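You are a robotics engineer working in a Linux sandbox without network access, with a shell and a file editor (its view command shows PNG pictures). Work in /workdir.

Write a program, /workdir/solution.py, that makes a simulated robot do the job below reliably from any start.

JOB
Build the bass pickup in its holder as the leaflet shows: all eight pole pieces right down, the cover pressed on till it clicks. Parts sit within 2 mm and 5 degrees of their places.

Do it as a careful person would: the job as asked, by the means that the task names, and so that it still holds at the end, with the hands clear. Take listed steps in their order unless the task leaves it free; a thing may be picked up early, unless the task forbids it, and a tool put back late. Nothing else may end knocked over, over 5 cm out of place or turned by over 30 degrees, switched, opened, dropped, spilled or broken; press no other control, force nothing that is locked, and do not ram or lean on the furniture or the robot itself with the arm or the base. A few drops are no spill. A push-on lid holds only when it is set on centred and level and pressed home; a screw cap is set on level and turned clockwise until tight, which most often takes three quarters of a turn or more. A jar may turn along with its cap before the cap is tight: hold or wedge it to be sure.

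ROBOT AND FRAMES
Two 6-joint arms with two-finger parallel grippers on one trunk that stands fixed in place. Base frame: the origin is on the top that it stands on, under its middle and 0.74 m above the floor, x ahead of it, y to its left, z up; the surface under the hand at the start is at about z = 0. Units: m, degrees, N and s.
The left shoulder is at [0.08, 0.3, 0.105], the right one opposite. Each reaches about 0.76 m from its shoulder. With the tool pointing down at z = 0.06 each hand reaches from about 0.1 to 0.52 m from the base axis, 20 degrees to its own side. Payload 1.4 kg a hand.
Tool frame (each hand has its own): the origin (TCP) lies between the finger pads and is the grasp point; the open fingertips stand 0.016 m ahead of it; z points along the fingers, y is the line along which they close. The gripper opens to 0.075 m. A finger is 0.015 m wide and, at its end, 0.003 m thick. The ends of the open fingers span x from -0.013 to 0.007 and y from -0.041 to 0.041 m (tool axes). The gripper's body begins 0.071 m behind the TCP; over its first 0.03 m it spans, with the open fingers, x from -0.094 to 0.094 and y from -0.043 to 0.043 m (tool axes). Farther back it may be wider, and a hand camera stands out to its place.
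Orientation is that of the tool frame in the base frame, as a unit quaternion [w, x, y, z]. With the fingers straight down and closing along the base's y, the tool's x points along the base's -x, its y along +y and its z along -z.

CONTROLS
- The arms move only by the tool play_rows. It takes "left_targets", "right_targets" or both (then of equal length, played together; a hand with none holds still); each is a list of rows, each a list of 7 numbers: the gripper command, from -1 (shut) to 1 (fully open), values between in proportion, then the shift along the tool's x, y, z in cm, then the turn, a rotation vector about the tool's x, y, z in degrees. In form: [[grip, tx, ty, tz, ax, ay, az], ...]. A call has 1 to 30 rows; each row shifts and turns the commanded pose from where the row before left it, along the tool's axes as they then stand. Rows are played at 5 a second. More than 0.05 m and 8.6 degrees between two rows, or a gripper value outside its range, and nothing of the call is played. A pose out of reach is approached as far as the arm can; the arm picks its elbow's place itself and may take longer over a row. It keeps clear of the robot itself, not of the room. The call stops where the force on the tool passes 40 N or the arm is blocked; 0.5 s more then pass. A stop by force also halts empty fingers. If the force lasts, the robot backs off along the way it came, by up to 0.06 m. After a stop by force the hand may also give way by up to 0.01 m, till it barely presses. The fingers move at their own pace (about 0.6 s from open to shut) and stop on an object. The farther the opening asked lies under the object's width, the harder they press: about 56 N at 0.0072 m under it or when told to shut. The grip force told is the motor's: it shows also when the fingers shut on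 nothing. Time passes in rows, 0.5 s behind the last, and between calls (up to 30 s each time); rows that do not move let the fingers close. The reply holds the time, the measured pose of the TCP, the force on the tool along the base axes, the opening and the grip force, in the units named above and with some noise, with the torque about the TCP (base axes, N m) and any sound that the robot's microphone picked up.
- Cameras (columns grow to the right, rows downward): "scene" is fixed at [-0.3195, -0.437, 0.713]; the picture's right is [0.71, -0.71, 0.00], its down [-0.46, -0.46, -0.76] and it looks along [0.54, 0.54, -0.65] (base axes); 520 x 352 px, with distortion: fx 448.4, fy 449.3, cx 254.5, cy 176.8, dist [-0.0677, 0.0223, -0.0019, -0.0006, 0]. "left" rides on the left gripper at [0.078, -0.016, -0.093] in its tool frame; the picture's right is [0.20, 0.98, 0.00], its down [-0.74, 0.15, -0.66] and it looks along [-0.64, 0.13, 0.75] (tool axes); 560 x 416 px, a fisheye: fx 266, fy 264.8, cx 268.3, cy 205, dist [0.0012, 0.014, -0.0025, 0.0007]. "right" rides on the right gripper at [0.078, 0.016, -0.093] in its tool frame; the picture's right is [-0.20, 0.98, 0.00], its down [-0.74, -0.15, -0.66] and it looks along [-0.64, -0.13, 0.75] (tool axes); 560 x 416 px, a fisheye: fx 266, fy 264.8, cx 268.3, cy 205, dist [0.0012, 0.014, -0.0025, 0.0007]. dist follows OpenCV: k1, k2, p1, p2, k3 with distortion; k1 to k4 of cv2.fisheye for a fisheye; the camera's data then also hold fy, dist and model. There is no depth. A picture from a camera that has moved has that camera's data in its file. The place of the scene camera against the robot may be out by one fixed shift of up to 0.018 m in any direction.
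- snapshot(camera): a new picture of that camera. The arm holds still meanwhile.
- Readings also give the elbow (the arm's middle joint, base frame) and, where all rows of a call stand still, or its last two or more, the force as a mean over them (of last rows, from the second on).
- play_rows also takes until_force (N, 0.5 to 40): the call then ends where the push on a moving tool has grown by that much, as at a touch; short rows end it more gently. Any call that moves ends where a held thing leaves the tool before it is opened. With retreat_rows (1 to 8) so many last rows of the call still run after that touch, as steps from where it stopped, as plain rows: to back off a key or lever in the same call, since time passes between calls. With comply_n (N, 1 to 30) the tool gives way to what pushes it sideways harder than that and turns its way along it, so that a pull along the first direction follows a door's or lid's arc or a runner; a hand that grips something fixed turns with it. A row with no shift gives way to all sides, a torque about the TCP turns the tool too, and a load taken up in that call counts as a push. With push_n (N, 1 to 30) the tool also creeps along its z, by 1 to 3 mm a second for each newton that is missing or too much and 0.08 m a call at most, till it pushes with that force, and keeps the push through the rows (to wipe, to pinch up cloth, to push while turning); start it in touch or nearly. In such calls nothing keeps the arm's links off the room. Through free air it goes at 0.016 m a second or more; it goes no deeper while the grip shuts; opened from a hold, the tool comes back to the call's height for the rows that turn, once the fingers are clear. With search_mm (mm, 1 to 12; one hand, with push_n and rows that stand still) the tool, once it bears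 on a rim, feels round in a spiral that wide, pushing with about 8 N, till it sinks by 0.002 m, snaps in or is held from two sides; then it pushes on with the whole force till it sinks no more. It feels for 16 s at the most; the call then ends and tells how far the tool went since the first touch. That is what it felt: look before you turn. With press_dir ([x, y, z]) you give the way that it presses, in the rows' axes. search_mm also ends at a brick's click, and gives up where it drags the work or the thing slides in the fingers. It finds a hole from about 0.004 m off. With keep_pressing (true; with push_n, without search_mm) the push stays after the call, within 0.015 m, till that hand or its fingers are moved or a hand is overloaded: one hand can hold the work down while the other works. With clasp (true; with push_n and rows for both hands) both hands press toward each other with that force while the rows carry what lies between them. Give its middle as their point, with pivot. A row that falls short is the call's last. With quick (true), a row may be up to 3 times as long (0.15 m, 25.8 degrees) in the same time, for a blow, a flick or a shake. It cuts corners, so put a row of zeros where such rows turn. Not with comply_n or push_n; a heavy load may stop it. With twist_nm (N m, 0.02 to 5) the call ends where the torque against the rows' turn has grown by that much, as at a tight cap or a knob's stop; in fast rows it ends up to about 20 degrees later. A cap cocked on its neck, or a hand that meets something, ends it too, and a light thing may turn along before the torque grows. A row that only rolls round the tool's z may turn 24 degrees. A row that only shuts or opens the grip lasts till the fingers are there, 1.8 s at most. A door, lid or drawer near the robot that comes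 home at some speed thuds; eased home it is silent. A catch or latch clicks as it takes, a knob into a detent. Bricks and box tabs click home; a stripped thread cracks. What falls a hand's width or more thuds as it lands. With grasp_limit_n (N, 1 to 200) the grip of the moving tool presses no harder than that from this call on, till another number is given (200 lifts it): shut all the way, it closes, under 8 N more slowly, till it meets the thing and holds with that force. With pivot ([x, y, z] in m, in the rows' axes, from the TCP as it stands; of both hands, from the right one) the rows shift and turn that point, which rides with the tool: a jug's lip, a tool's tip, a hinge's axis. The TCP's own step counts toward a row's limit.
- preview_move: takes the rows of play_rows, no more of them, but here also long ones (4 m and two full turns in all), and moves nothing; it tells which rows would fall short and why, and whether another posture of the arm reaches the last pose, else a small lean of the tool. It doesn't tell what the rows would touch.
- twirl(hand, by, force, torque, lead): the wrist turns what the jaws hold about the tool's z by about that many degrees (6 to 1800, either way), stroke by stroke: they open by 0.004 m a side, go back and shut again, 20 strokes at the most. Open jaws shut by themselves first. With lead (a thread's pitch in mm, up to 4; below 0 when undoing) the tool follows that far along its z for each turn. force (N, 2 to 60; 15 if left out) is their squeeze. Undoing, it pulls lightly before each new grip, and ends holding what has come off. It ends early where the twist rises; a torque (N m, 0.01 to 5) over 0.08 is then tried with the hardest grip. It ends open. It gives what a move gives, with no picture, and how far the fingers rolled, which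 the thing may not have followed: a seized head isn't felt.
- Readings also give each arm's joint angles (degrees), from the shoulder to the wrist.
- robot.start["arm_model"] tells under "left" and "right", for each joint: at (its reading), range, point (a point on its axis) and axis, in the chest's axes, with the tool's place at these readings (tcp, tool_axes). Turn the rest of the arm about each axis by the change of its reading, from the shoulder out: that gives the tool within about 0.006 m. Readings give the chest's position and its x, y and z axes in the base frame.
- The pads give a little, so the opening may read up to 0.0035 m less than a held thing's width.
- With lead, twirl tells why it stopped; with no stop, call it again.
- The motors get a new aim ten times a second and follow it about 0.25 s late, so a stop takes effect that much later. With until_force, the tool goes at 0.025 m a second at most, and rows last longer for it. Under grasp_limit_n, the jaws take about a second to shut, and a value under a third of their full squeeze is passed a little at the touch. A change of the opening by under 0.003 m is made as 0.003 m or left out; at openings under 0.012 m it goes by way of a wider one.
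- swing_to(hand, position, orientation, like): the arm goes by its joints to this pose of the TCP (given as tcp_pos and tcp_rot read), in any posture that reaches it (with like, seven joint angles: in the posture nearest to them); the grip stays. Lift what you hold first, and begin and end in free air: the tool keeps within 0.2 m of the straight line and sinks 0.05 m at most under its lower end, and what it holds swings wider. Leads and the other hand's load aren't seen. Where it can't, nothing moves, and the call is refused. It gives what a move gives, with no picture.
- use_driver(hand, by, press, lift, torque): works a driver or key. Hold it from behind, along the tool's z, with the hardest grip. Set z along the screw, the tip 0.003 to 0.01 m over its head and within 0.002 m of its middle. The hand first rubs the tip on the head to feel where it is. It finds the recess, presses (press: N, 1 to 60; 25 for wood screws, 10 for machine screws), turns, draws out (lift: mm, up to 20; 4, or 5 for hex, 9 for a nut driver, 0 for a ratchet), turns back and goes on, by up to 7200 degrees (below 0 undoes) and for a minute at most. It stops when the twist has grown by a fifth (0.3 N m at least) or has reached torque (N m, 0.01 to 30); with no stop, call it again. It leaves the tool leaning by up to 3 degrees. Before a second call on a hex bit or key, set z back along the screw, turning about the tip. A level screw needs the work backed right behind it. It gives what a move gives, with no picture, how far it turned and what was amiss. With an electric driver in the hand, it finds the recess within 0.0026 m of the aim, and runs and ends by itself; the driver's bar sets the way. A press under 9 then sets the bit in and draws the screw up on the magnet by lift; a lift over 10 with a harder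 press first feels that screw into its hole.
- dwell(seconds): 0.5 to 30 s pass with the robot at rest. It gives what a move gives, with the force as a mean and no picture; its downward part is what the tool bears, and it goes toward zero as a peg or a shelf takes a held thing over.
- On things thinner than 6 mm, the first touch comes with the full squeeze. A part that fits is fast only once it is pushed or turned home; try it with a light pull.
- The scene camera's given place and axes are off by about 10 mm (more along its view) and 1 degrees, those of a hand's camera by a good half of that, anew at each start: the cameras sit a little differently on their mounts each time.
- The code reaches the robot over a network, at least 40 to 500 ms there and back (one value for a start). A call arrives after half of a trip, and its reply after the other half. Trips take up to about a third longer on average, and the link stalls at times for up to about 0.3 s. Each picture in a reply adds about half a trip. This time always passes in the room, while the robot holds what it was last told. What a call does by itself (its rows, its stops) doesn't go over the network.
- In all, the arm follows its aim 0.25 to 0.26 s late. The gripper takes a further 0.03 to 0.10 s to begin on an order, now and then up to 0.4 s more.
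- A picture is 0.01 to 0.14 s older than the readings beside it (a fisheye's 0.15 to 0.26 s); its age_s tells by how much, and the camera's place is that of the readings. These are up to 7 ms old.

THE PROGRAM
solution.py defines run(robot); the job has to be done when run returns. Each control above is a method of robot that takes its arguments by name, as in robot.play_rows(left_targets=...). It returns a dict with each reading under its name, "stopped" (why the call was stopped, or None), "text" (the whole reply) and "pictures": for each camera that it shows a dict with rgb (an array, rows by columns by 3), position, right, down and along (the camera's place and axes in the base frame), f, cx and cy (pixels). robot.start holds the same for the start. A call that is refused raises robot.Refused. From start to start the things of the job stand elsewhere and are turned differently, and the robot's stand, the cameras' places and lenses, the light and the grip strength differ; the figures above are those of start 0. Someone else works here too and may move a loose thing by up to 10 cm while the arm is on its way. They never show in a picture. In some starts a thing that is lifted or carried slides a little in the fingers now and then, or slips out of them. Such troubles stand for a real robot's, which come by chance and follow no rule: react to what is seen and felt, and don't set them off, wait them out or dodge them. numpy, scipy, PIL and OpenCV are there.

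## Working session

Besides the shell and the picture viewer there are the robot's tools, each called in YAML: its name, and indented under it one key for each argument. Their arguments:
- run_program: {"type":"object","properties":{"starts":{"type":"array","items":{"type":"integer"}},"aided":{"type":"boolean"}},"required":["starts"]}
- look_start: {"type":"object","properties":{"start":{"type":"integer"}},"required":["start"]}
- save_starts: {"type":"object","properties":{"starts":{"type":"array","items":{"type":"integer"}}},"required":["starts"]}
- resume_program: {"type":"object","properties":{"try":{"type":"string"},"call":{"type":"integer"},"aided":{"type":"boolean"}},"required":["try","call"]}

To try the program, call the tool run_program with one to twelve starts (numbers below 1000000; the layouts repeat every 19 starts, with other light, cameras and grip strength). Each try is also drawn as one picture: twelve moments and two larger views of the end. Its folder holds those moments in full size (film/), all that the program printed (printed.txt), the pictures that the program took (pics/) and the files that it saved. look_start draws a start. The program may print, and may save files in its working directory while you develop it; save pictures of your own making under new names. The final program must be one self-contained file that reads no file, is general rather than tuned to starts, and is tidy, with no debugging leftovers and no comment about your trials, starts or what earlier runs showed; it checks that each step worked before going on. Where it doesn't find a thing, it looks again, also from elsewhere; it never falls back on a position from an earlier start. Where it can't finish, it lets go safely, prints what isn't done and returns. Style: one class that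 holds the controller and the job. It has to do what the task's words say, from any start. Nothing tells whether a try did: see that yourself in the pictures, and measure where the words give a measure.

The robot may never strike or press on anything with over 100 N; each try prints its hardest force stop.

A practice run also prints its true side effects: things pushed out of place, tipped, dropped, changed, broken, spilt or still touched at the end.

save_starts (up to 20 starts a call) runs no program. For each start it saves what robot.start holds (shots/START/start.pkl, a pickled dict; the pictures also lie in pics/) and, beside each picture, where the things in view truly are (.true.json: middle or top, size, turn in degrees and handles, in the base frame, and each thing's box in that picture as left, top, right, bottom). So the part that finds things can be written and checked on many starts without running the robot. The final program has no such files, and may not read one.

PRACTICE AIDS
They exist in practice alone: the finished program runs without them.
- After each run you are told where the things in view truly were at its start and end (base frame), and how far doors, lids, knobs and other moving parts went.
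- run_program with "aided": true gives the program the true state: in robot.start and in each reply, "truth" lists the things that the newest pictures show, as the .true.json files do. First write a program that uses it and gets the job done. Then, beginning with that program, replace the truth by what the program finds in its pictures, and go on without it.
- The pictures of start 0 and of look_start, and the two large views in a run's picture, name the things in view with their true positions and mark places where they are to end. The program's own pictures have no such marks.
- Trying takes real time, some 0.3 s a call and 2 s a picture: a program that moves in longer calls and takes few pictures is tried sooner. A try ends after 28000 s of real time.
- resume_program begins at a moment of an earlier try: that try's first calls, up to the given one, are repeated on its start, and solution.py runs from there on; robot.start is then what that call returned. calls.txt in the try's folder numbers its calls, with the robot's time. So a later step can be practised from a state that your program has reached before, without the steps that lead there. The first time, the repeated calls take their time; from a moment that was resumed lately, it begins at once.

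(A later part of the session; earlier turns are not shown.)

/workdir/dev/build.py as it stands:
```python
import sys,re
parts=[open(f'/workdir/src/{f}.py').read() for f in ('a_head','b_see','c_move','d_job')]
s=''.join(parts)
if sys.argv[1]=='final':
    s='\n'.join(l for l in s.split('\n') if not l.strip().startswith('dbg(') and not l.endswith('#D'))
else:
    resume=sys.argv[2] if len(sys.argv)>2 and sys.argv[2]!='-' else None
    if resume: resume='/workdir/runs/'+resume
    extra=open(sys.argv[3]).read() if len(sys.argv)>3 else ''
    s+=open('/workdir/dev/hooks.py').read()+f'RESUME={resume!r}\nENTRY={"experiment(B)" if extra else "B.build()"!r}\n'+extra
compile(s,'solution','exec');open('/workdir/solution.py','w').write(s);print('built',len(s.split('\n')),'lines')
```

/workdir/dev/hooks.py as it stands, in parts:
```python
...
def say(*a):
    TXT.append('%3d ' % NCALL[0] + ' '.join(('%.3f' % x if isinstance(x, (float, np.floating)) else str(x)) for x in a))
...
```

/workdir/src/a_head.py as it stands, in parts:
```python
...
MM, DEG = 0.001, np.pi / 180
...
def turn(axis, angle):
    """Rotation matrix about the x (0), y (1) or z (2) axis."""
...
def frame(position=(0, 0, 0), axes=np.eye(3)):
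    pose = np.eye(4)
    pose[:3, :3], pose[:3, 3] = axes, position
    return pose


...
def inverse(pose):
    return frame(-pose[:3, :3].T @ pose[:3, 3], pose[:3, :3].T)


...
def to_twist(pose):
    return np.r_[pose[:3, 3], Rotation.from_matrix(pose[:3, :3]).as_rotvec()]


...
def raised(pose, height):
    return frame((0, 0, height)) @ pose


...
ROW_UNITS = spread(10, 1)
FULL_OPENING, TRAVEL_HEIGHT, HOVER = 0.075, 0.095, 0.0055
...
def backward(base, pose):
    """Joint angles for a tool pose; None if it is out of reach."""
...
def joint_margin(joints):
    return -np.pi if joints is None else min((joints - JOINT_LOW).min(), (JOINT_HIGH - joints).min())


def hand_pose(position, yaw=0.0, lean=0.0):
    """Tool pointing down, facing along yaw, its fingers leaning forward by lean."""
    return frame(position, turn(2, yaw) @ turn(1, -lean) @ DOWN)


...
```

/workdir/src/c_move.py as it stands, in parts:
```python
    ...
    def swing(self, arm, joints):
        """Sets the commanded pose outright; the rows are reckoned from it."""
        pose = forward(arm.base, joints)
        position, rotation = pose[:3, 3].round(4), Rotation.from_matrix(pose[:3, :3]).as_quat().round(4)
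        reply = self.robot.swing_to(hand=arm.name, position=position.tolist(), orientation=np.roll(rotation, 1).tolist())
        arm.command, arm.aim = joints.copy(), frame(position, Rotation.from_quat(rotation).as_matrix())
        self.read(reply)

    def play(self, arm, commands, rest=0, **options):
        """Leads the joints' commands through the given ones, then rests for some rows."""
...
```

```bash
cd /workdir; cut -c1-210 runs/015_start1/log.txt | grep -v -e nudge -e CHECKP | sed 's/+pla[^ ]* //; s/+pol[^ ]* //g; s/+coi[^ ]* //g' | sed -n 1,175p
```

```text
  4    look right  
  6    look right  
  8    look right  
 10    look right  
 13    look left  
 15    look left  
 17    look left  
 19    look left  
 19 survey ['cover', 'pole', 'pole', 'block', 'holder', 'pole', 'pole', 'pole', 'pole', 'pole', 'plate', 'pole', 'coil', 'coil']
 19 === fill plate left lean 5.000 cost 1.119 [0.19 0.21 0.02] [0.31 0.08 0.02]
 21    look left  
 22      settle 0 [ 0.78 -1.42 -0.   -0.28 -0.41 -0.48] h 12.3
 23      settle 1 [ 0.17  0.08 -0.   -0.09 -0.07  0.11] h 12.2
 24 lowered, left 0.332
 25 in hand [-0.25 -0.05 -0.2   0.01 -0.07  0.29] opening 0.053
 28    look left *pla:0.68/3 [T-E [ 0.71 -0.14 -0.2 ] tilt 0/0.6] 
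 29      settle 0 [ 1.21 -0.05 -0.    0.06 -0.41 -0.1 ] h 5.4
 30    look left *pla:0.54/2 [T-E [ 0.45 -0.05  0.31] tilt 0/0.6] 
 30      settle 0 [ 1.66 -0.82 -0.   -0.17 -0.57 -0.17] h 5.4
 31      settle 1 [-0.45  1.29 -0.    0.2  -0.1   0.2 ] h 5.3
 32      settle 2 [ 0.91 -0.01 -0.   -0.22 -0.25 -0.15] h 5.4
 33      settle 3 [ 1.03  0.39 -0.   -0.07 -0.36  0.25] h 5.3
 34      settle 4 [ 0.38 -0.29 -0.   -0.29 -0.15  0.24] h 5.3
 35 touch: depth 0.397 miss [ 0.6   0.44  0.   -0.26 -0.11  0.36] force [-1.8  2.7  2. ]
 36 pressed: depth [0.19 0.79 2.41] force [ 1.5 -1.3 10.6]
 40    look left [T-E [ 0.85 -0.37 -0.41] tilt 0/0.3] 
 40 seated [-0.17 -0.19  0.6   0.24  0.28 -0.18]
 40 === fill coil left lean 5.000 cost 0.812 [0.39 0.26 0.  ] [0.3  0.08 0.02]
 42    look left [T-E [ 0.85 -0.45 -0.39] tilt 0/0.3] 
 43      settle 0 [ 1.51  0.26 -0.   -0.04 -0.36  0.03] h 10.5
 44      settle 1 [-0.89  0.11 -0.   -0.    0.24  0.39] h 10.2
 45 lowered, left 0.680
 46 in hand [-0.99  0.39 -0.76  0.01  0.34  0.45] opening 0.021
 49    look left *coi:0.89/1 [T-E [ 0.85 -0.46 -0.32] tilt 0/0.2] [T-E [ 0.36 -0.06 -0.59] tilt 0/0.5] 
 50      settle 0 [ 0.4  -1.25 -0.   -0.4  -0.1  -0.07] h 6.0
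 51      settle 1 [ 0.74 -0.24 -0.   -0.08 -0.24  0.05] h 5.7
 52    look left *coi:0.89/0 [T-E [ 0.21 -0.98  0.16] tilt 1/0.6] 
 52      settle 0 [ 1.07 -1.33 -0.   -0.14 -0.38 -0.05] h 5.5
 53      settle 1 [-0.53  1.23 -0.    0.18  0.12  0.05] h 5.1
 54      settle 2 [-0.51  0.26 -0.   -0.08  0.13  0.04] h 5.1
 55      settle 3 [-0.18  0.2  -0.   -0.08  0.09 -0.26] h 5.0
 56 touch: depth 3.272 miss [-0.02  0.48  0.   -0.03  0.16 -0.19] force [-0.8  1.7  1.3]
 57 pressed: depth [ 0.69 -0.07  7.41] force [ 1.2 -0.4  9.4]
 61    look left [T-E [0.25 0.14 0.14] tilt 0/0.5] 
 61 seated [-0.3  -0.27 -0.01  0.26 -0.11  0.14]
 61 === fill coil left lean 5.000 cost 1.905 [ 0.4   0.04 -0.  ] [0.32 0.08 0.02]
 63    look left [T-E [0.39 0.17 0.02] tilt 0/0.2] 
 64      settle 0 [ 2.09  0.02 -0.   -0.33 -0.28  0.04] h 8.4
 65      settle 1 [ 0.04 -0.56 -0.   -0.53  0.25 -0.  ] h 8.4
 66 lowered, left -1.614
 67 in hand [ 0.97  0.28  1.53  0.05 -0.69 -0.01] opening 0.022
 70    look left *coi:0.84/3 [T-E [ 0.35 -0.67  0.  ] tilt 0/0.7] 
 71      settle 0 [-0.38 -1.21 -0.   -0.32 -0.02 -0.2 ] h 5.3
 72      settle 1 [ 1.06  0.51 -0.    0.15 -0.4   0.3 ] h 4.9
 73    look left *coi:0.83/0 [T-E [ 0.7  -0.85  0.32] tilt 1/0.5] 
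 73      settle 0 [ 1.3  -0.11 -0.    0.12 -0.48  0.32] h 5.2
 74      settle 1 [ 0.48  0.15 -0.   -0.1  -0.12  0.12] h 5.1
 75      settle 2 [-0.5  -1.12 -0.   -0.36  0.08  0.13] h 5.1
 76      settle 3 [ 0.58  0.02 -0.   -0.09 -0.12  0.11] h 5.2
 77      settle 4 [ 0.45 -0.13 -0.   -0.1  -0.11  0.18] h 5.1
 78 touch: depth 0.805 miss [ 0.48 -0.38  0.   -0.11 -0.11  0.17] force [-1.4  0.6  3. ]
 79 pressed: depth [ 0.57 -0.4   1.53] force [ 2.2 -3.2 11.6]
 80    look left *coi:0.89/0 [T-E [ 0.71 -0.85 -0.52] tilt 0/0.5] 
 82      settle 0 [ 0.6  -0.03 -0.   -0.11 -0.    0.25] h 5.9
 83    look left *coi:0.85/0 [T-E [ 0.87 -0.91 -0.18] tilt 1/0.7] 
 83      settle 0 [ 0.47 -1.25 -0.   -0.11 -0.1   0.11] h 5.7
 84      settle 1 [ 1.11  0.66 -0.    0.18 -0.18  0.17] h 5.7
 85      settle 2 [ 0.23 -0.36 -0.   -0.11  0.08  0.25] h 5.5
 86 touch: depth 0.446 miss [ 0.68  0.05  0.   -0.14  0.07  0.35] force [-1.8  2.4  1.6]
 87 pressed: depth [ 0.06 -0.52  1.16] force [ 1.1 -1.1 11.1]
 88    look left *coi:0.89/0 [T-E [ 0.68 -0.7  -0.69] tilt 0/0.4] 
 89      settle 0 [ 0.52 -0.03 -0.   -0.14  0.1   0.34] h 2.0
 90    look left *coi:0.88/0 [T-E [ 0.42 -1.17 -0.39] tilt 1/0.2] 
 91      settle 0 [ 0.44 -0.22 -0.   -0.12  0.14  0.31] h 6.0
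 92      settle 1 [ 0.24 -0.15 -0.   -0.1   0.22  0.64] h 5.6
 93      settle 2 [ 0.61 -0.1  -0.   -0.1   0.17  0.22] h 5.6
 94      settle 3 [ 0.78  0.   -0.   -0.1   0.16  0.36] h 5.5
 95      settle 4 [-1.54  1.91 -0.    0.24  0.75  0.11] h 5.4
 96      settle 5 [ 1.06 -0.82 -0.   -0.32  0.17  0.07] h 5.5
 97      settle 6 [-0.23  0.86 -0.   -0.    0.55  0.04] h 5.4
 98 touch: depth 0.222 miss [-0.14  1.18  0.    0.02  0.54  0.09] force [-0.5  2.   3.3]
 99 pressed: depth [0.27 0.71 1.28] force [-1.   1.9  9. ]
100    look left *coi:0.88/0 [T-E [ 1.3  -0.6  -0.66] tilt 0/0.3] 
102      settle 0 [-0.23  0.76 -0.   -0.01  0.59  0.03] h 3.9
103    look left *coi:0.83/0 [T-E [ 0.86 -0.98 -0.37] tilt 1/0.8] 
103      settle 0 [ 0.15 -0.08 -0.   -0.02  0.46  0.01] h 3.9
104 touch: depth 0.262 miss [ 0.06  0.91  0.   -0.09  0.61  0.11] force [-2.6  3.8  0.4]
105 pressed: depth [1.27 1.75 0.99] force [ 1.6  0.1 10.5]
106    look left hol:0.92/18 *coi:0.85/0 [T-E [ 0.69 -0.2  -0.61] tilt 0/0.5] 
108      settle 0 [-0.66 -0.13 -0.   -0.1   0.67 -0.08] h 5.7
109    look left hol:0.92/17 *coi:0.86/0 [T-E [ 0.85 -0.95 -0.08] tilt 1/1.1] 
109      settle 0 [ 0.32 -0.33 -0.   -0.09  0.57  0.02] h 5.6
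110      settle 1 [-0.56  0.43 -0.   -0.15  0.79  0.58] h 5.5
111      settle 2 [-0.02  0.4  -0.   -0.14  0.72 -0.02] h 5.4
112 touch: depth 0.055 miss [ 0.35  0.8   0.   -0.06  0.64  0.01] force [-2.2  2.7  2.7]
113 pressed: depth [0.96 1.41 0.99] force [ 1.1 -1.5 11.4]
114    look left *coi:0.90/0 [T-E [ 1.08 -1.41 -0.73] tilt 0/0.5] 
115 SETBACK the coil does not go in
122    look left  
122 === fill coil left lean 5.000 cost 1.509 [0.16 0.   0.  ] [0.32 0.08 0.03]
124    look left  
125      settle 0 [ 1.84 -0.07 -0.   -0.29 -0.03  0.19] h 9.9
126      settle 1 [-0.84 -0.68 -0.   -0.43  0.55 -0.6 ] h 9.8
127      settle 2 [-0.7  -0.55 -0.   -0.39  0.46 -0.73] h 9.7
128 lowered, left 1.393
129 in hand [-0.71 -0.05 -1.36 -0.1   0.56 -0.69] opening 0.021
132    look left *coi:0.84/1 [T-E [ 0.73 -0.7   0.5 ] tilt 1/0.6] 
133      settle 0 [ 1.35  0.81 -0.   -0.15 -0.23  0.04] h 5.4
134      settle 1 [ 0.77  0.21 -0.   -0.3  -0.08  0.32] h 5.3
135    look left *coi:0.84/0 [T-E [ 0.84 -1.07 -0.21] tilt 0/0.3] 
135      settle 0 [ 1.35 -0.61 -0.   -0.33 -0.25  0.26] h 5.7
136      settle 1 [ 0.44  0.8  -0.   -0.31  0.06 -0.06] h 5.7
137      settle 2 [ 0.17  0.4  -0.   -0.39  0.12 -0.09] h 5.7
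138 touch: depth 2.917 miss [-0.59  1.19  0.   -0.24  0.28 -0.08] force [-1.7  1.   1.1]
139 pressed: depth [0.39 0.6  4.48] force [ 0.3 -1.9 10.1]
143    look left [T-E [ 1.03 -0.38 -0.28] tilt 0/0.4] 
143 seated [-0.09  0.19  0.14 -0.02  0.05  0.1 ]
143 === fill pole right lean 35.000 cost 9.795 [ 0.07 -0.02 -0.  ] [0.3  0.05 0.03]
148    look right pol:0.45/0 [T-E [ 1.03 -0.38 -0.28] tilt 0/0.4] 
148 SETBACK the pole is gone
148 === fill pole left lean 5.000 cost 1.217 [ 0.22  0.08 -0.  ] [0.3  0.1  0.03]
152    look left [T-E [ 1.01 -0.31 -0.3 ] tilt 0/0.6] 
153      settle 0 [ 0.97 -0.85 -0.   -0.37 -0.2   0.09] h 15.0
154      settle 1 [ 0.51 -0.41 -0.   -0.22 -0.09  0.29] h 14.8
155 lowered, left -0.016
156 in hand [ 0.69  0.11  0.05 -0.13 -0.21  0.  ] opening 0.008
159    look left *pol:1.00/2 [T-E [1.26 0.2  0.47] tilt 0/0.3] 
160      settle 0 [-0.53  0.19 -0.   -0.07  0.22  0.17] h 5.1
161    look left *pol:0.85/0 [T-E [ 0.44 -0.28  0.46] tilt 1/1.0] 
161      settle 0 [-0.32  0.34 -0.   -0.05  0.14  0.24] h 5.4
162 touch: depth 0.953 miss [-0.18  0.45  0.   -0.03  0.08  0.21] force [-0.6 -0.2  2.9]
163 pressed: depth [ 0.2  -0.23 12.34] force [-0.7 -0.4  3.7]
167    look left [T-E [ 0.26 -0.67 -1.27] tilt 0/0.5] 
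167 seated [ 0.18 -0.45  1.2   0.38  0.05 -0.43]
167 === fill pole right lean 35.000 cost 9.346 [ 0.07 -0.02 -0.  ] [0.3  0.05 0.02]
171    look right pol:0.39/1 [T-E [ 0.26 -0.67 -1.27] tilt 0/0.5] 
171 SETBACK the pole is gone
171 === fill pole right lean 5.000 cost 1.351 [ 0.27 -0.25 -0.  ] [0.3  0.05 0.02]
174    look right [T-E [ 0.3  -0.75 -1.26] tilt 0/0.5] 
175      settle 0 [ 1.1  -0.09 -0.06  0.   -0.04 -0.2 ] h 13.2
176      settle 1 [ 0.64 -0.06 -0.06  0.    0.04 -0.39] h 13.0
177 lowered, left 0.022
178 in hand [ 0.25  0.24 -0.02  0.02  0.25  0.  ] opening 0.008
181    look right *pol:1.00/0 [T-E [ 0.65 -1.    0.41] tilt 1/0.4] 
183      settle 0 [ 0.41  0.67 -0.01  0.13  0.01  0.07] h 4.7
184    look right *pol:0.99/0 [T-E [ 0.4  -0.34  0.38] tilt 1/0.7] 
184      settle 0 [ 0.16  0.33 -0.   -0.04 -0.08  0.09] h 4.7
185 touch: depth 1.576 miss [ 0.57 -0.09  0.   -0.12 -0.07 -0.01] force [-0.9  0.4  2.6]
186 pressed: depth [ 0.31 -0.26 12.09] force [-1.4 -1.3  4.3]
190    look right [T-E [ 0.57 -0.81  0.44] tilt 0/0.2] 
190 seated [-0.09 -0.27 -0.36  0.21 -0.01 -0.08]
190 === fill pole right lean 10.000 cost 1.752 [ 0.39 -0.26 -0.  ] [0.3  0.07 0.02]
192    look right [T-E [ 0.54 -0.84  0.44] tilt 0/0.2] 
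193      settle 0 [-0.3   0.02 -0.03 -0.02 -0.28  0.  ] h 15.1
194 lowered, left -0.370
195 in hand [-0.22  0.39  0.37 -0.12 -0.27  0.  ] opening 0.008
198    look right *pol:0.69/2 [T-E [ 0.68 -0.85  0.26] tilt 0/0.3] [T-E [ 0.14 -0.76  1.1 ] tilt 0/0.3] 
199      settle 0 [-0.67  0.46 -0.    0.05 -0.01  0.11] h 3.7
200    look right *pol:0.96/1 [T-E [-0.02 -1.35  0.32] tilt 1/0.8] 
200      settle 0 [-1.27  0.14 -0.   -0.29  0.09  0.25] h 3.8
201      settle 1 [-0.43  0.76 -0.   -0.24 -0.13  1.87] h 3.9
202      settle 2 [ 0.25 -0.28 -0.   -0.51 -0.38  0.06] h 4.0
203 touch: depth 1.742 miss [ 0.5  -0.15  0.   -0.48 -0.3   0.02] force [-2.  -4.2  1.3]
204 pressed: depth [-0.42  0.18 11.84] force [1.3 1.  4.8]
208    look right [T-E [ 0.52 -1.06  0.26] tilt 0/0.2] 
208 seated [-0.06  0.06 -0.15 -0.07 -0.09  0.04]
208 === fill pole right lean 10.000 cost 2.437 [ 0.24 -0.14  0.  ] [0.3  0.09 0.02]
210    look right [T-E [ 0.51 -1.05  0.25] tilt 0/0.1] 
211      settle 0 [ 0.32 -0.39 -0.06  0.18 -0.22 -0.39] h 15.0
212 lowered, left -0.557
213 in hand [ 0.19 -0.72  0.57 -0.04 -0.26  0.  ] opening 0.008
216    look right *pol:0.66/1 [T-E [ 0.46 -1.06  0.28] tilt 0/0.2] [T-E [ 0.55 -0.42  0.87] tilt 1/1.0] 
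217      settle 0 [-1.5   1.19 -0.   -0.08  0.09  0.14] h 2.3
218      settle 1 [ 0.91 -0.79 -0.   -0.55 -0.47 -1.3 ] h 2.4
219    look right *pol:0.94/1 [T-E [ 0.74 -0.38  0.05] tilt 1/1.1] 
```

View /workdir/start0/pics/000_scene.png

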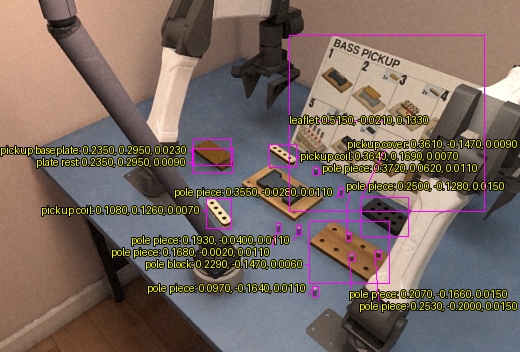

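```bash
cd /workdir; cut -c1-210 runs/015_start1/log.txt | grep -v -e nudge -e CHECKP | sed 's/+pla[^ ]* //; s/+pol[^ ]* //g; s/+coi[^ ]* //g' | sed -n '235,400p'; tail -5 runs/015_start1/calls.txt; cat dev/off.py
```

```text
293    look right [T-E [ 0.09 -0.8   0.71] tilt 0/0.3] 
293 === fill pole right lean 35.000 cost 10.152 [ 0.07 -0.02 -0.  ] [0.32 0.08 0.03]
295    look right pol:0.45/1 [T-E [ 0.09 -0.8   0.71] tilt 0/0.3] 
295 SETBACK the pole is gone
297    look right [T-E [ 0.1  -0.78  0.71] tilt 0/0.3] 
297 === fill pole right lean 35.000 cost 10.241 [ 0.07 -0.02 -0.  ] [0.32 0.08 0.03]
299    look right pol:0.52/2 [T-E [ 0.16 -0.77  0.71] tilt 0/0.3] 
300      settle 0 [-0.75  1.1  -0.04  0.83  0.03  0.04] h 16.0
301    >> right hand out of reach, approached as far as the arm can: row 1 (row 1: the arm would meet the robot's body; short by 0.006 m and 2.0 degrees)
302 Traceback (most recent call last):
  File "solution.py", line 1525, in run
    eval(ENTRY)
    ~~~~^^^^^^^
  File "<string>", line 1, in <module>
  File "solution.py", line 1459, in build
    self.fill(self.seats_on(coil, "pole", [(x, 0, 0) for x in np.arange(-1.5, 2) * PITCH]))
    ~~~~~~~~~^^^^^^^^^^^^^^^^^^^^^^^^^^^^^^^^^^^^^^^^^^^^^^^^^^^^^^^^^^^^^^^^^^^^^^^^^^^^^^
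  File "solution.py", line 1400, in fill
    self.take(plan)
    ~~~~~~~~~^^^^^^
  File "solution.py", line 1290, in take
    self.settle(arm, goal(), PINCH, spread(1.0, (1.5, 1.5, 10 if thing.name == "pole" else 2)), 0)
    ~~~~~~~~~~~^^^^^^^^^^^^^^^^^^^^^^^^^^^^^^^^^^^^^^^^^^^^^^^^^^^^^^^^^^^^^^^^^^^^^^^^^^^^^^^^^^^
  File "solution.py", line 1132, in settle
    ~~~~~~~~~~^^^^^^^^^^^^^^^^^^^^^^^^^^^^^^^^^^^^^^^^^^^^^^^^^^^^
    self.land(arm, commands, target, flank * moving)
    ~~~~~~~~~^^^^^^^^^^^^^^^^^^^^^^^^^^^^^^^^^^^^^^^
  File "solution.py", line 976, in land
    self.play(arm, [*commands, commands[-1], commands[-1], target + HOLD * flank])
    ~~~~~~~~~^^^^^^^^^^^^^^^^^^^^^^^^^^^^^^^^^^^^^^^^^^^^^^^^^^^^^^^^^^^^^^^^^^^^^
  File "solution.py", line 952, in play
    self.swing(arm, arm.joints)
    ~~~~~~~~~~^^^^^^^^^^^^^^^^^
  File "solution.py", line 928, in swing
    reply = self.robot.swing_to(hand=arm.name, position=position.tolist(), orientation=np.roll(rotation, 1).tolist())
  File "solution.py", line 1508, in f
    r = getattr(s.r, name)(**k)
           ~~~~~~~~~~~~^^
Refused: it found no way there; nothing moved

302 real 1711.423 cpu 43.036 pics 71
297 698.9 s snapshot
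298 705.6 s play_rows
299 705.9 s snapshot
300 709.1 s play_rows
301 710.1 s play_rows
import pickle,sys,time,json,glob
DBG={}
def dbg(tag,*a):
    if tag in DBG: DBG[tag](*a)
exec(compile(''.join(open(f'/workdir/src/{f}.py').read() for f in ('a_head','b_see','c_move','d_job')),'src','exec'))
np.set_printoptions(precision=2,suppress=True,linewidth=190)
def runname(st): return f'007_start{st}' if st<10 else f'008_start{st}'
def grid(ims,nc,out):
    H=max(i.shape[0] for i in ims); W=max(i.shape[1] for i in ims)
    ims=[np.pad(i,((0,H-i.shape[0]),(0,W-i.shape[1]),(0,0))) for i in ims]
    while len(ims)%nc: ims.append(ims[0]*0)
    cv2.imwrite(out,np.vstack([np.hstack(ims[i:i+nc]) for i in range(0,len(ims),nc)])[:,:,::-1])
def overlay(B,shot,sc=1,label=None,gamma=1):
    im=cv2.resize(np.ascontiguousarray((255*(shot.rgb/255)**gamma).astype(np.uint8)[::-1,::-1]),None,fx=sc,fy=sc,interpolation=cv2.INTER_CUBIC)
    for t in B.things:
        if t.arm not in (None,shot.arm): continue
        T=inverse(B.camera(shot.arm))@B.pose(t)
        if T[2,3]<0.02: continue
        e=B.visible_edges(shot,t.name,T,t)[0];col=(0,255,0) if id(t) in shot.fits else (255,0,0)
        for u in project(shot.lens,moved(T,e[:,POINT])):
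            c=(int((559.5-u[0])*sc),int((415.5-u[1])*sc))
            if sc>1.5: cv2.circle(im,c,1,col,-1)
            elif 0<=c[0]<im.shape[1] and 0<=c[1]<im.shape[0]: im[c[1],c[0]]=col
    if label is not None: cv2.putText(im,str(label),(5,18),0,0.6,(255,255,0),2)
    return im
def replay(st,each=None):
    L=pickle.load(open(f'/workdir/runs/{runname(st)}/log.pkl','rb'));start=pickle.load(open(f'/workdir/shots/{st}/start.pkl','rb'))
    B=PickupBuilder(Record(start=start));truth={};k_=0
    for n,k,r,note in L:
        for t in (r.get('truth') or []): truth[(t['name'],tuple(t['centre']))]=t
        if n=='snapshot':
            arm=B.arms[k['camera']=='right'];arm.command=note[2]
            shot=B.study(arm,r['pictures'][arm.name])
            if each: each(B,shot,k_)
            k_+=1
        else: B.read(r)
    return B,list(truth.values())
def fitcrop(s,f,half=70,sc=3,label=None,pose=None):
    pose=f.pose if pose is None else pose
    found,nn,stg,_=find_edges(s,pose,f.edges,1.5);px=project(s.lens,moved(pose,f.edges[:,POINT]));ok=(abs(((found-px)*nn).sum(1))<0.7)*ramp(stg,.75,2.25)>.5
    c=px.mean(0).astype(int);im=np.pad(s.rgb.astype(np.uint8),((300,300),(300,300),(0,0)))[c[1]+300-half:c[1]+300+half,c[0]+300-half:c[0]+300+half]
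    im=cv2.resize(im,None,fx=sc,fy=sc,interpolation=cv2.INTER_CUBIC)
    for u,o in zip(px,ok): cv2.circle(im,tuple(int(a) for a in (u-c+half+.5)*sc),1,(0,255,0) if o else (255,0,0),-1)
    im=im[::-1,::-1].copy()
    if label: cv2.putText(im,label,(3,14),0,0.5,(255,255,255),1)
    return im
def load(run):
    L=pickle.load(open(f'/workdir/runs/{run}/log.pkl','rb'))
    return Record(L=L,call={l[1]:l for l in L if l[0]=='call'},before={l[1]:l[2] for l in L if l[0]=='before'},after={l[1]:l[2] for l in L if l[0]=='state'})
def revive(blob):
    B=PickupBuilder.__new__(PickupBuilder);B.__dict__.update(pickle.loads(blob))
    for t in B.things: t.kind=KINDS[t.name]
    return B
def redo(R,n):
    B=revive(R.before[n]);_,_,_,k,r=R.call[n];arm=B.arms[k['camera']=='right']
    return B,B.study(arm,r['pictures'][arm.name])
def zoom(im,sc,box): return im[int(box[1]*sc):int(box[3]*sc),int(box[0]*sc):int(box[2]*sc)]
```

```bash
cd /workdir; grep -h -o "preview[^\"]*" -r runs/*/printed.txt | head -3; cat > tmp/e_prev.py <<'EOF'
def experiment(B):
    arm=B.arms[1]
    B.swing(arm, backward(arm.base, hand_pose((0.22,-0.12,0.10), 100*DEG)))
    arm.grip=2*0.025/FULL_OPENING-1
    B.play(arm,[],3)
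    out=[]
    for az in (-21,-60,10):
      for yaw in (0,30,60,90,120,150,180,210):
        for lean,roll in ((0,0),(0,12),(0,-12),(20,0),(35,0),(-16,0)):
            u=np.array([np.cos(az*DEG),np.sin(az*DEG),0])
            def P(r): return hand_pose(u*r+(0,0,0.018),yaw*DEG,lean*DEG)@frame(axes=turn(0,roll*DEG))
            if joint_margin(backward(arm.base,P(0.17)))<0 or joint_margin(backward(arm.base,P(0.07)))<0: continue
            ps=[arm.aim,raised(P(0.17),0.05),P(0.17),P(0.04)]
            rows=[[float(arm.grip),*(to_twist(inverse(a)@b)/ROW_UNITS).round(2).tolist()] for a,b in zip(ps,ps[1:])]
            try:
                r=B.robot.preview_move(right_targets=rows); t=r['text']
            except Exception as e: t='REFUSED '+str(e)
            say(az,yaw,lean,roll,t[:400].replace('\n',' | ')); out.append((az,yaw,lean,roll,t))
    pickle.dump(out,open('prev.pkl','wb'))
    say(list(r.keys()))
EOF
python3 dev/build.py dev - tmp/e_prev.py
```

```text
built 1553 lines
```

run_program:
  starts: [1]
  aided: true

```text
start 1: the program ran to its end; ended at 41 s after 128 calls; force stops 0; side effects: none; picture: runs/016_start1/film.png
truly, at the start (base frame, m): pickup baseplate middle [0.191, 0.207, 0.023], turned -102.0 degrees; pickup coil middle [0.397, 0.042, 0.007], turned -100.0 degrees; pickup coil middle [0.392, 0.258, 0.007], turned -175.0 degrees; pole piece middle [0.245, -0.145, 0.015], turned -79.0 degrees; pole piece middle [0.387, -0.259, 0.011], turned 53.0 degrees; pole piece middle [0.274, -0.065, 0.015], turned -79.0 degrees; pole piece middle [0.281, -0.101, 0.015], turned -79.0 degrees; pole piece middle [0.288, -0.136, 0.015], turned -79.0 degrees; pole piece middle [0.275, -0.252, 0.011], turned -150.0 degrees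; pickup cover middle [0.415, -0.157, 0.009], turned -92.0 degrees; leaflet middle [0.605, 0.152, 0.133], turned -92.0 degrees; pole block middle [0.263, -0.123, 0.006], turned -79.0 degrees; plate rest middle [0.191, 0.207, 0.009], turned -102.0 degrees
truly, at the end (base frame, m): pickup baseplate middle [0.191, 0.207, 0.023], turned -102.0 degrees; pickup coil middle [0.397, 0.042, 0.007], turned -100.0 degrees; pickup coil middle [0.392, 0.258, 0.007], turned -175.0 degrees; pole piece middle [0.22, 0.082, 0.011], turned -113.0 degrees; pole piece middle [0.067, -0.026, 0.011], turned 3.0 degrees; pole piece middle [0.245, -0.145, 0.015], turned -79.0 degrees; pole piece middle [0.387, -0.259, 0.011], turned 53.0 degrees; pole piece middle [0.274, -0.065, 0.015], turned -79.0 degrees; pole piece middle [0.281, -0.101, 0.015], turned -79.0 degrees; pole piece middle [0.288, -0.136, 0.015], turned -79.0 degrees; pole piece middle [0.275, -0.252, 0.011], turned -150.0 degrees; pickup cover middle [0.415, -0.157, 0.009], turned -92.0 degrees; pole block middle [0.263, -0.123, 0.006], turned -79.0 degrees; leaflet middle [0.605, 0.152, 0.133], turned -92.0 degrees; plate rest middle [0.191, 0.207, 0.009], turned -102.0 degrees
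```

```bash
cd /workdir; cut -c1-330 runs/016_start1/log.txt | head -60; tail -3 runs/016_start1/log.txt
```

```text
  3 -21 0 0 0 right hand would fall short: row 3 (row 3: the arm would meet the robot's body; short by 0.071 m and 0.0 degrees; no clear posture reaches the last pose from here)
  4 -21 0 0 12 right hand would fall short: row 3 (row 3: the arm would meet the robot's body; short by 0.081 m and 0.0 degrees; no clear posture reaches the last pose from here)
  5 -21 0 0 -12 right hand would fall short: row 3 (row 3: the arm would meet the robot's body; short by 0.046 m and 0.0 degrees; no clear posture reaches the last pose from here)
  6 -21 0 20 0 right hand would fall short: row 3 (row 3: the arm would meet the robot's body; short by 0.12 m and 0.0 degrees; no clear posture reaches the last pose from here)
  7 -21 0 35 0 right hand would fall short: row 2, 3 (row 2: the arm would meet the robot's body; short by 0.035 m and 0.0 degrees; no clear posture reaches the last pose from here)
  8 -21 0 -16 0 right hand would fall short: row 3 (row 3: the arm would meet the robot's body; short by 0.032 m and 0.0 degrees; no clear posture reaches the last pose from here)
  9 -21 30 0 0 right hand would fall short: row 3 (row 3: the arm would meet the robot's body; short by 0.038 m and 0.0 degrees; no clear posture reaches the last pose from here)
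 10 -21 30 0 12 right hand would fall short: row 3 (row 3: the arm would meet the robot's body; short by 0.043 m and 0.0 degrees; no clear posture reaches the last pose from here)
 11 -21 30 0 -12 right hand would fall short: row 3 (row 3: the arm would meet the robot's body; short by 0.032 m and 0.0 degrees; no clear posture reaches the last pose from here)
 12 -21 30 20 0 right hand would fall short: row 3 (row 3: the arm would meet the robot's body; short by 0.047 m and 0.0 degrees; no clear posture reaches the last pose from here)
 13 -21 30 35 0 right hand would fall short: row 3 (row 3: the arm would meet the robot's body; short by 0.057 m and 0.0 degrees; no clear posture reaches the last pose from here)
 14 -21 30 -16 0 right hand would fall short: row 3 (row 3: the arm would meet the robot's body; short by 0.031 m and 0.0 degrees; no clear posture reaches the last pose from here)
 15 -21 60 0 0 right hand would fall short: row 3 (row 3: the arm would meet the robot's body; short by 0.042 m and 0.0 degrees; no clear posture reaches the last pose from here)
 16 -21 60 0 12 right hand would fall short: row 3 (row 3: the arm would meet the robot's body; short by 0.053 m and 0.0 degrees; no clear posture reaches the last pose from here)
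 17 -21 60 0 -12 right hand would fall short: row 3 (row 3: the arm would meet the robot's body; short by 0.035 m and 0.0 degrees; no clear posture reaches the last pose from here)
 18 -21 60 20 0 right hand would fall short: row 3 (row 3: the arm would meet the robot's body; short by 0.045 m and 0.0 degrees; no clear posture reaches the last pose from here)
 19 -21 60 35 0 right hand would fall short: row 3 (row 3: the arm would meet the robot's body; short by 0.044 m and 0.0 degrees; no clear posture reaches the last pose from here)
 20 -21 60 -16 0 right hand would fall short: row 3 (row 3: the arm would meet the robot's body; short by 0.041 m and 0.0 degrees; no clear posture reaches the last pose from here)
 21 -21 90 0 0 right hand would fall short: row 3 (row 3: the arm would meet the robot's body; short by 0.047 m and 0.0 degrees; no clear posture reaches the last pose from here)
 22 -21 90 0 12 right hand would fall short: row 3 (row 3: the arm would meet the robot's body; short by 0.057 m and 0.0 degrees; no clear posture reaches the last pose from here)
 23 -21 90 0 -12 right hand would fall short: row 3 (row 3: the arm would meet the robot's body; short by 0.039 m and 0.0 degrees; no clear posture reaches the last pose from here)
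 24 -21 90 20 0 right hand would fall short: row 3 (row 3: the arm would meet the robot's body; short by 0.043 m and 0.0 degrees; no clear posture reaches the last pose from here)
 25 -21 90 35 0 right hand would fall short: row 3 (row 3: the arm would meet the robot's body; short by 0.041 m and 0.0 degrees; no clear posture reaches the last pose from here)
 26 -21 90 -16 0 right hand would fall short: row 3 (row 3: the arm would meet the robot's body; short by 0.047 m and 0.0 degrees; no clear posture reaches the last pose from here)
 27 -21 120 0 0 right hand would fall short: row 3 (row 3: the arm would meet the robot's body; short by 0.081 m and 0.0 degrees; no clear posture reaches the last pose from here)
 28 -21 120 0 12 right hand would fall short: row 3 (row 3: the arm would meet the robot's body; short by 0.096 m and 0.0 degrees; no clear posture reaches the last pose from here)
 29 -21 120 0 -12 right hand would fall short: row 3 (row 3: the arm would meet the robot's body; short by 0.058 m and 0.0 degrees; no clear posture reaches the last pose from here)
 30 -21 120 20 0 right hand would fall short: row 3 (row 3: the arm would meet the robot's body; short by 0.061 m and 0.0 degrees; no clear posture reaches the last pose from here)
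 31 -21 120 35 0 right hand would fall short: row 3 (row 3: the arm would meet the robot's body; short by 0.041 m and 0.0 degrees; no clear posture reaches the last pose from here)
 32 -21 120 -16 0 right hand would fall short: row 3 (row 3: the arm would meet the robot's body; short by 0.105 m and 0.0 degrees; no clear posture reaches the last pose from here)
 33 -21 150 0 0 right hand would fall short: row 3 (row 3: the arm would meet the robot's body; short by 0.091 m and 0.0 degrees; no clear posture reaches the last pose from here)
 34 -21 150 0 12 right hand would fall short: row 3 (row 3: the arm would meet the robot's body; short by 0.091 m and 0.0 degrees; no clear posture reaches the last pose from here)
 35 -21 150 0 -12 right hand would fall short: row 3 (row 3: the arm would meet the robot's body; short by 0.091 m and 0.0 degrees; no clear posture reaches the last pose from here)
 36 -21 150 20 0 right hand would fall short: row 3 (row 3: the arm would meet the robot's body; short by 0.061 m and 0.0 degrees; no clear posture reaches the last pose from here)
 37 -21 150 35 0 right hand would fall short: row 3 (row 3: the arm would meet the robot's body; short by 0.033 m and 0.0 degrees; no clear posture reaches the last pose from here)
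 38 -21 150 -16 0 right hand would fall short: row 3 (row 3: the arm would meet the robot's body; short by 0.122 m and 0.0 degrees; no clear posture reaches the last pose from here)
 39 -21 180 0 0 right hand would fall short: row 3 (row 3: the arm would meet the robot's body; short by 0.094 m and 0.0 degrees; no clear posture reaches the last pose from here)
 40 -21 180 0 12 right hand would fall short: row 3 (row 3: the arm would meet the robot's body; short by 0.086 m and 0.0 degrees; no clear posture reaches the last pose from here)
 41 -21 180 0 -12 right hand would fall short: row 3 (row 3: the arm would meet the robot's body; short by 0.096 m and 0.0 degrees; no clear posture reaches the last pose from here)
 42 -21 180 20 0 right hand would fall short: row 3 (row 3: the arm would meet the robot's body; short by 0.059 m and 0.0 degrees; no clear posture reaches the last pose from here)
 43 -21 180 -16 0 right hand would fall short: row 3 (row 3: the arm would meet the robot's body; short by 0.125 m and 0.0 degrees; no clear posture reaches the last pose from here)
 44 -60 0 0 0 right hand would fall short: row 3 (row 3: the arm would meet the robot's body; short by 0.041 m and 0.0 degrees; no clear posture reaches the last pose from here)
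 45 -60 0 0 12 right hand would fall short: row 3 (row 3: the arm would meet the robot's body; short by 0.049 m and 0.0 degrees; no clear posture reaches the last pose from here)
 46 -60 0 0 -12 right hand would fall short: row 2, 3 (row 2: the arm would meet the robot's body; short by 0.003 m and 0.0 degrees; no clear posture reaches the last pose from here)
 47 -60 0 20 0 right hand would fall short: row 3 (row 3: the arm would meet the robot's body; short by 0.05 m and 0.0 degrees; no clear posture reaches the last pose from here)
 48 -60 0 35 0 right hand would fall short: row 3 (row 3: the arm would meet the robot's body; short by 0.089 m and 0.0 degrees; no clear posture reaches the last pose from here)
 49 -60 0 -16 0 right hand would fall short: row 3 (row 3: the arm would meet the robot's body; short by 0.035 m and 0.0 degrees; no clear posture reaches the last pose from here)
 50 -60 30 0 0 right hand would fall short: row 3 (row 3: the arm would meet the robot's body; short by 0.042 m and 0.0 degrees; no clear posture reaches the last pose from here)
 51 -60 30 0 12 right hand would fall short: row 3 (row 3: the arm would meet the robot's body; short by 0.052 m and 0.0 degrees; no clear posture reaches the last pose from here)
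 52 -60 30 0 -12 right hand would fall short: row 3 (row 3: the arm would meet the robot's body; short by 0.033 m and 0.0 degrees; no clear posture reaches the last pose from here)
 53 -60 30 20 0 right hand would fall short: row 3 (row 3: the arm would meet the robot's body; short by 0.04 m and 0.0 degrees; no clear posture reaches the last pose from here)
 54 -60 30 35 0 right hand would fall short: row 2, 3 (row 2: the arm would meet the robot's body; short by 0.011 m and 0.0 degrees; no clear posture reaches the last pose from here)
 55 -60 30 -16 0 right hand would fall short: row 3 (row 3: the arm would meet the robot's body; short by 0.042 m and 0.0 degrees; no clear posture reaches the last pose from here)
 56 -60 60 0 0 right hand would fall short: row 3 (row 3: the arm would meet the robot's body; short by 0.056 m and 0.0 degrees; no clear posture reaches the last pose from here)
 57 -60 60 0 12 right hand would fall short: row 3 (row 3: the arm would meet the robot's body; short by 0.067 m and 0.0 degrees; no clear posture reaches the last pose from here)
 58 -60 60 0 -12 right hand would fall short: row 3 (row 3: the arm would meet the robot's body; short by 0.047 m and 0.0 degrees; no clear posture reaches the last pose from here)
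 59 -60 60 20 0 right hand would fall short: row 1, 2, 3 (row 1: the arm would meet the robot's body; short by 0.04 m and 12.0 degrees; no clear posture reaches the last pose from here)
 60 -60 60 35 0 right hand would fall short: row 1, 2, 3 (row 1: the arm would meet the robot's body; short by 0.06 m and 22.0 degrees; no clear posture reaches the last pose from here)
 61 -60 60 -16 0 right hand would fall short: row 3 (row 3: the arm would meet the robot's body; short by 0.059 m and 0.0 degrees; no clear posture reaches the last pose from here)
 62 -60 90 0 0 right hand would fall short: row 2, 3 (row 2: the arm would meet the robot's body; short by 0.037 m and 0.0 degrees; no clear posture reaches the last pose from here)
128 10 180 -16 0 right hand would fall short: row 3 (row 3: the arm would meet the robot's body; short by 0.122 m and 0.0 degrees; no clear posture reaches the last pose from here)
128 ['stopped', 'text', 'right hand would fall short', 'truth', 'pictures']
128 real 92.660 cpu 0.717 pics 0
```

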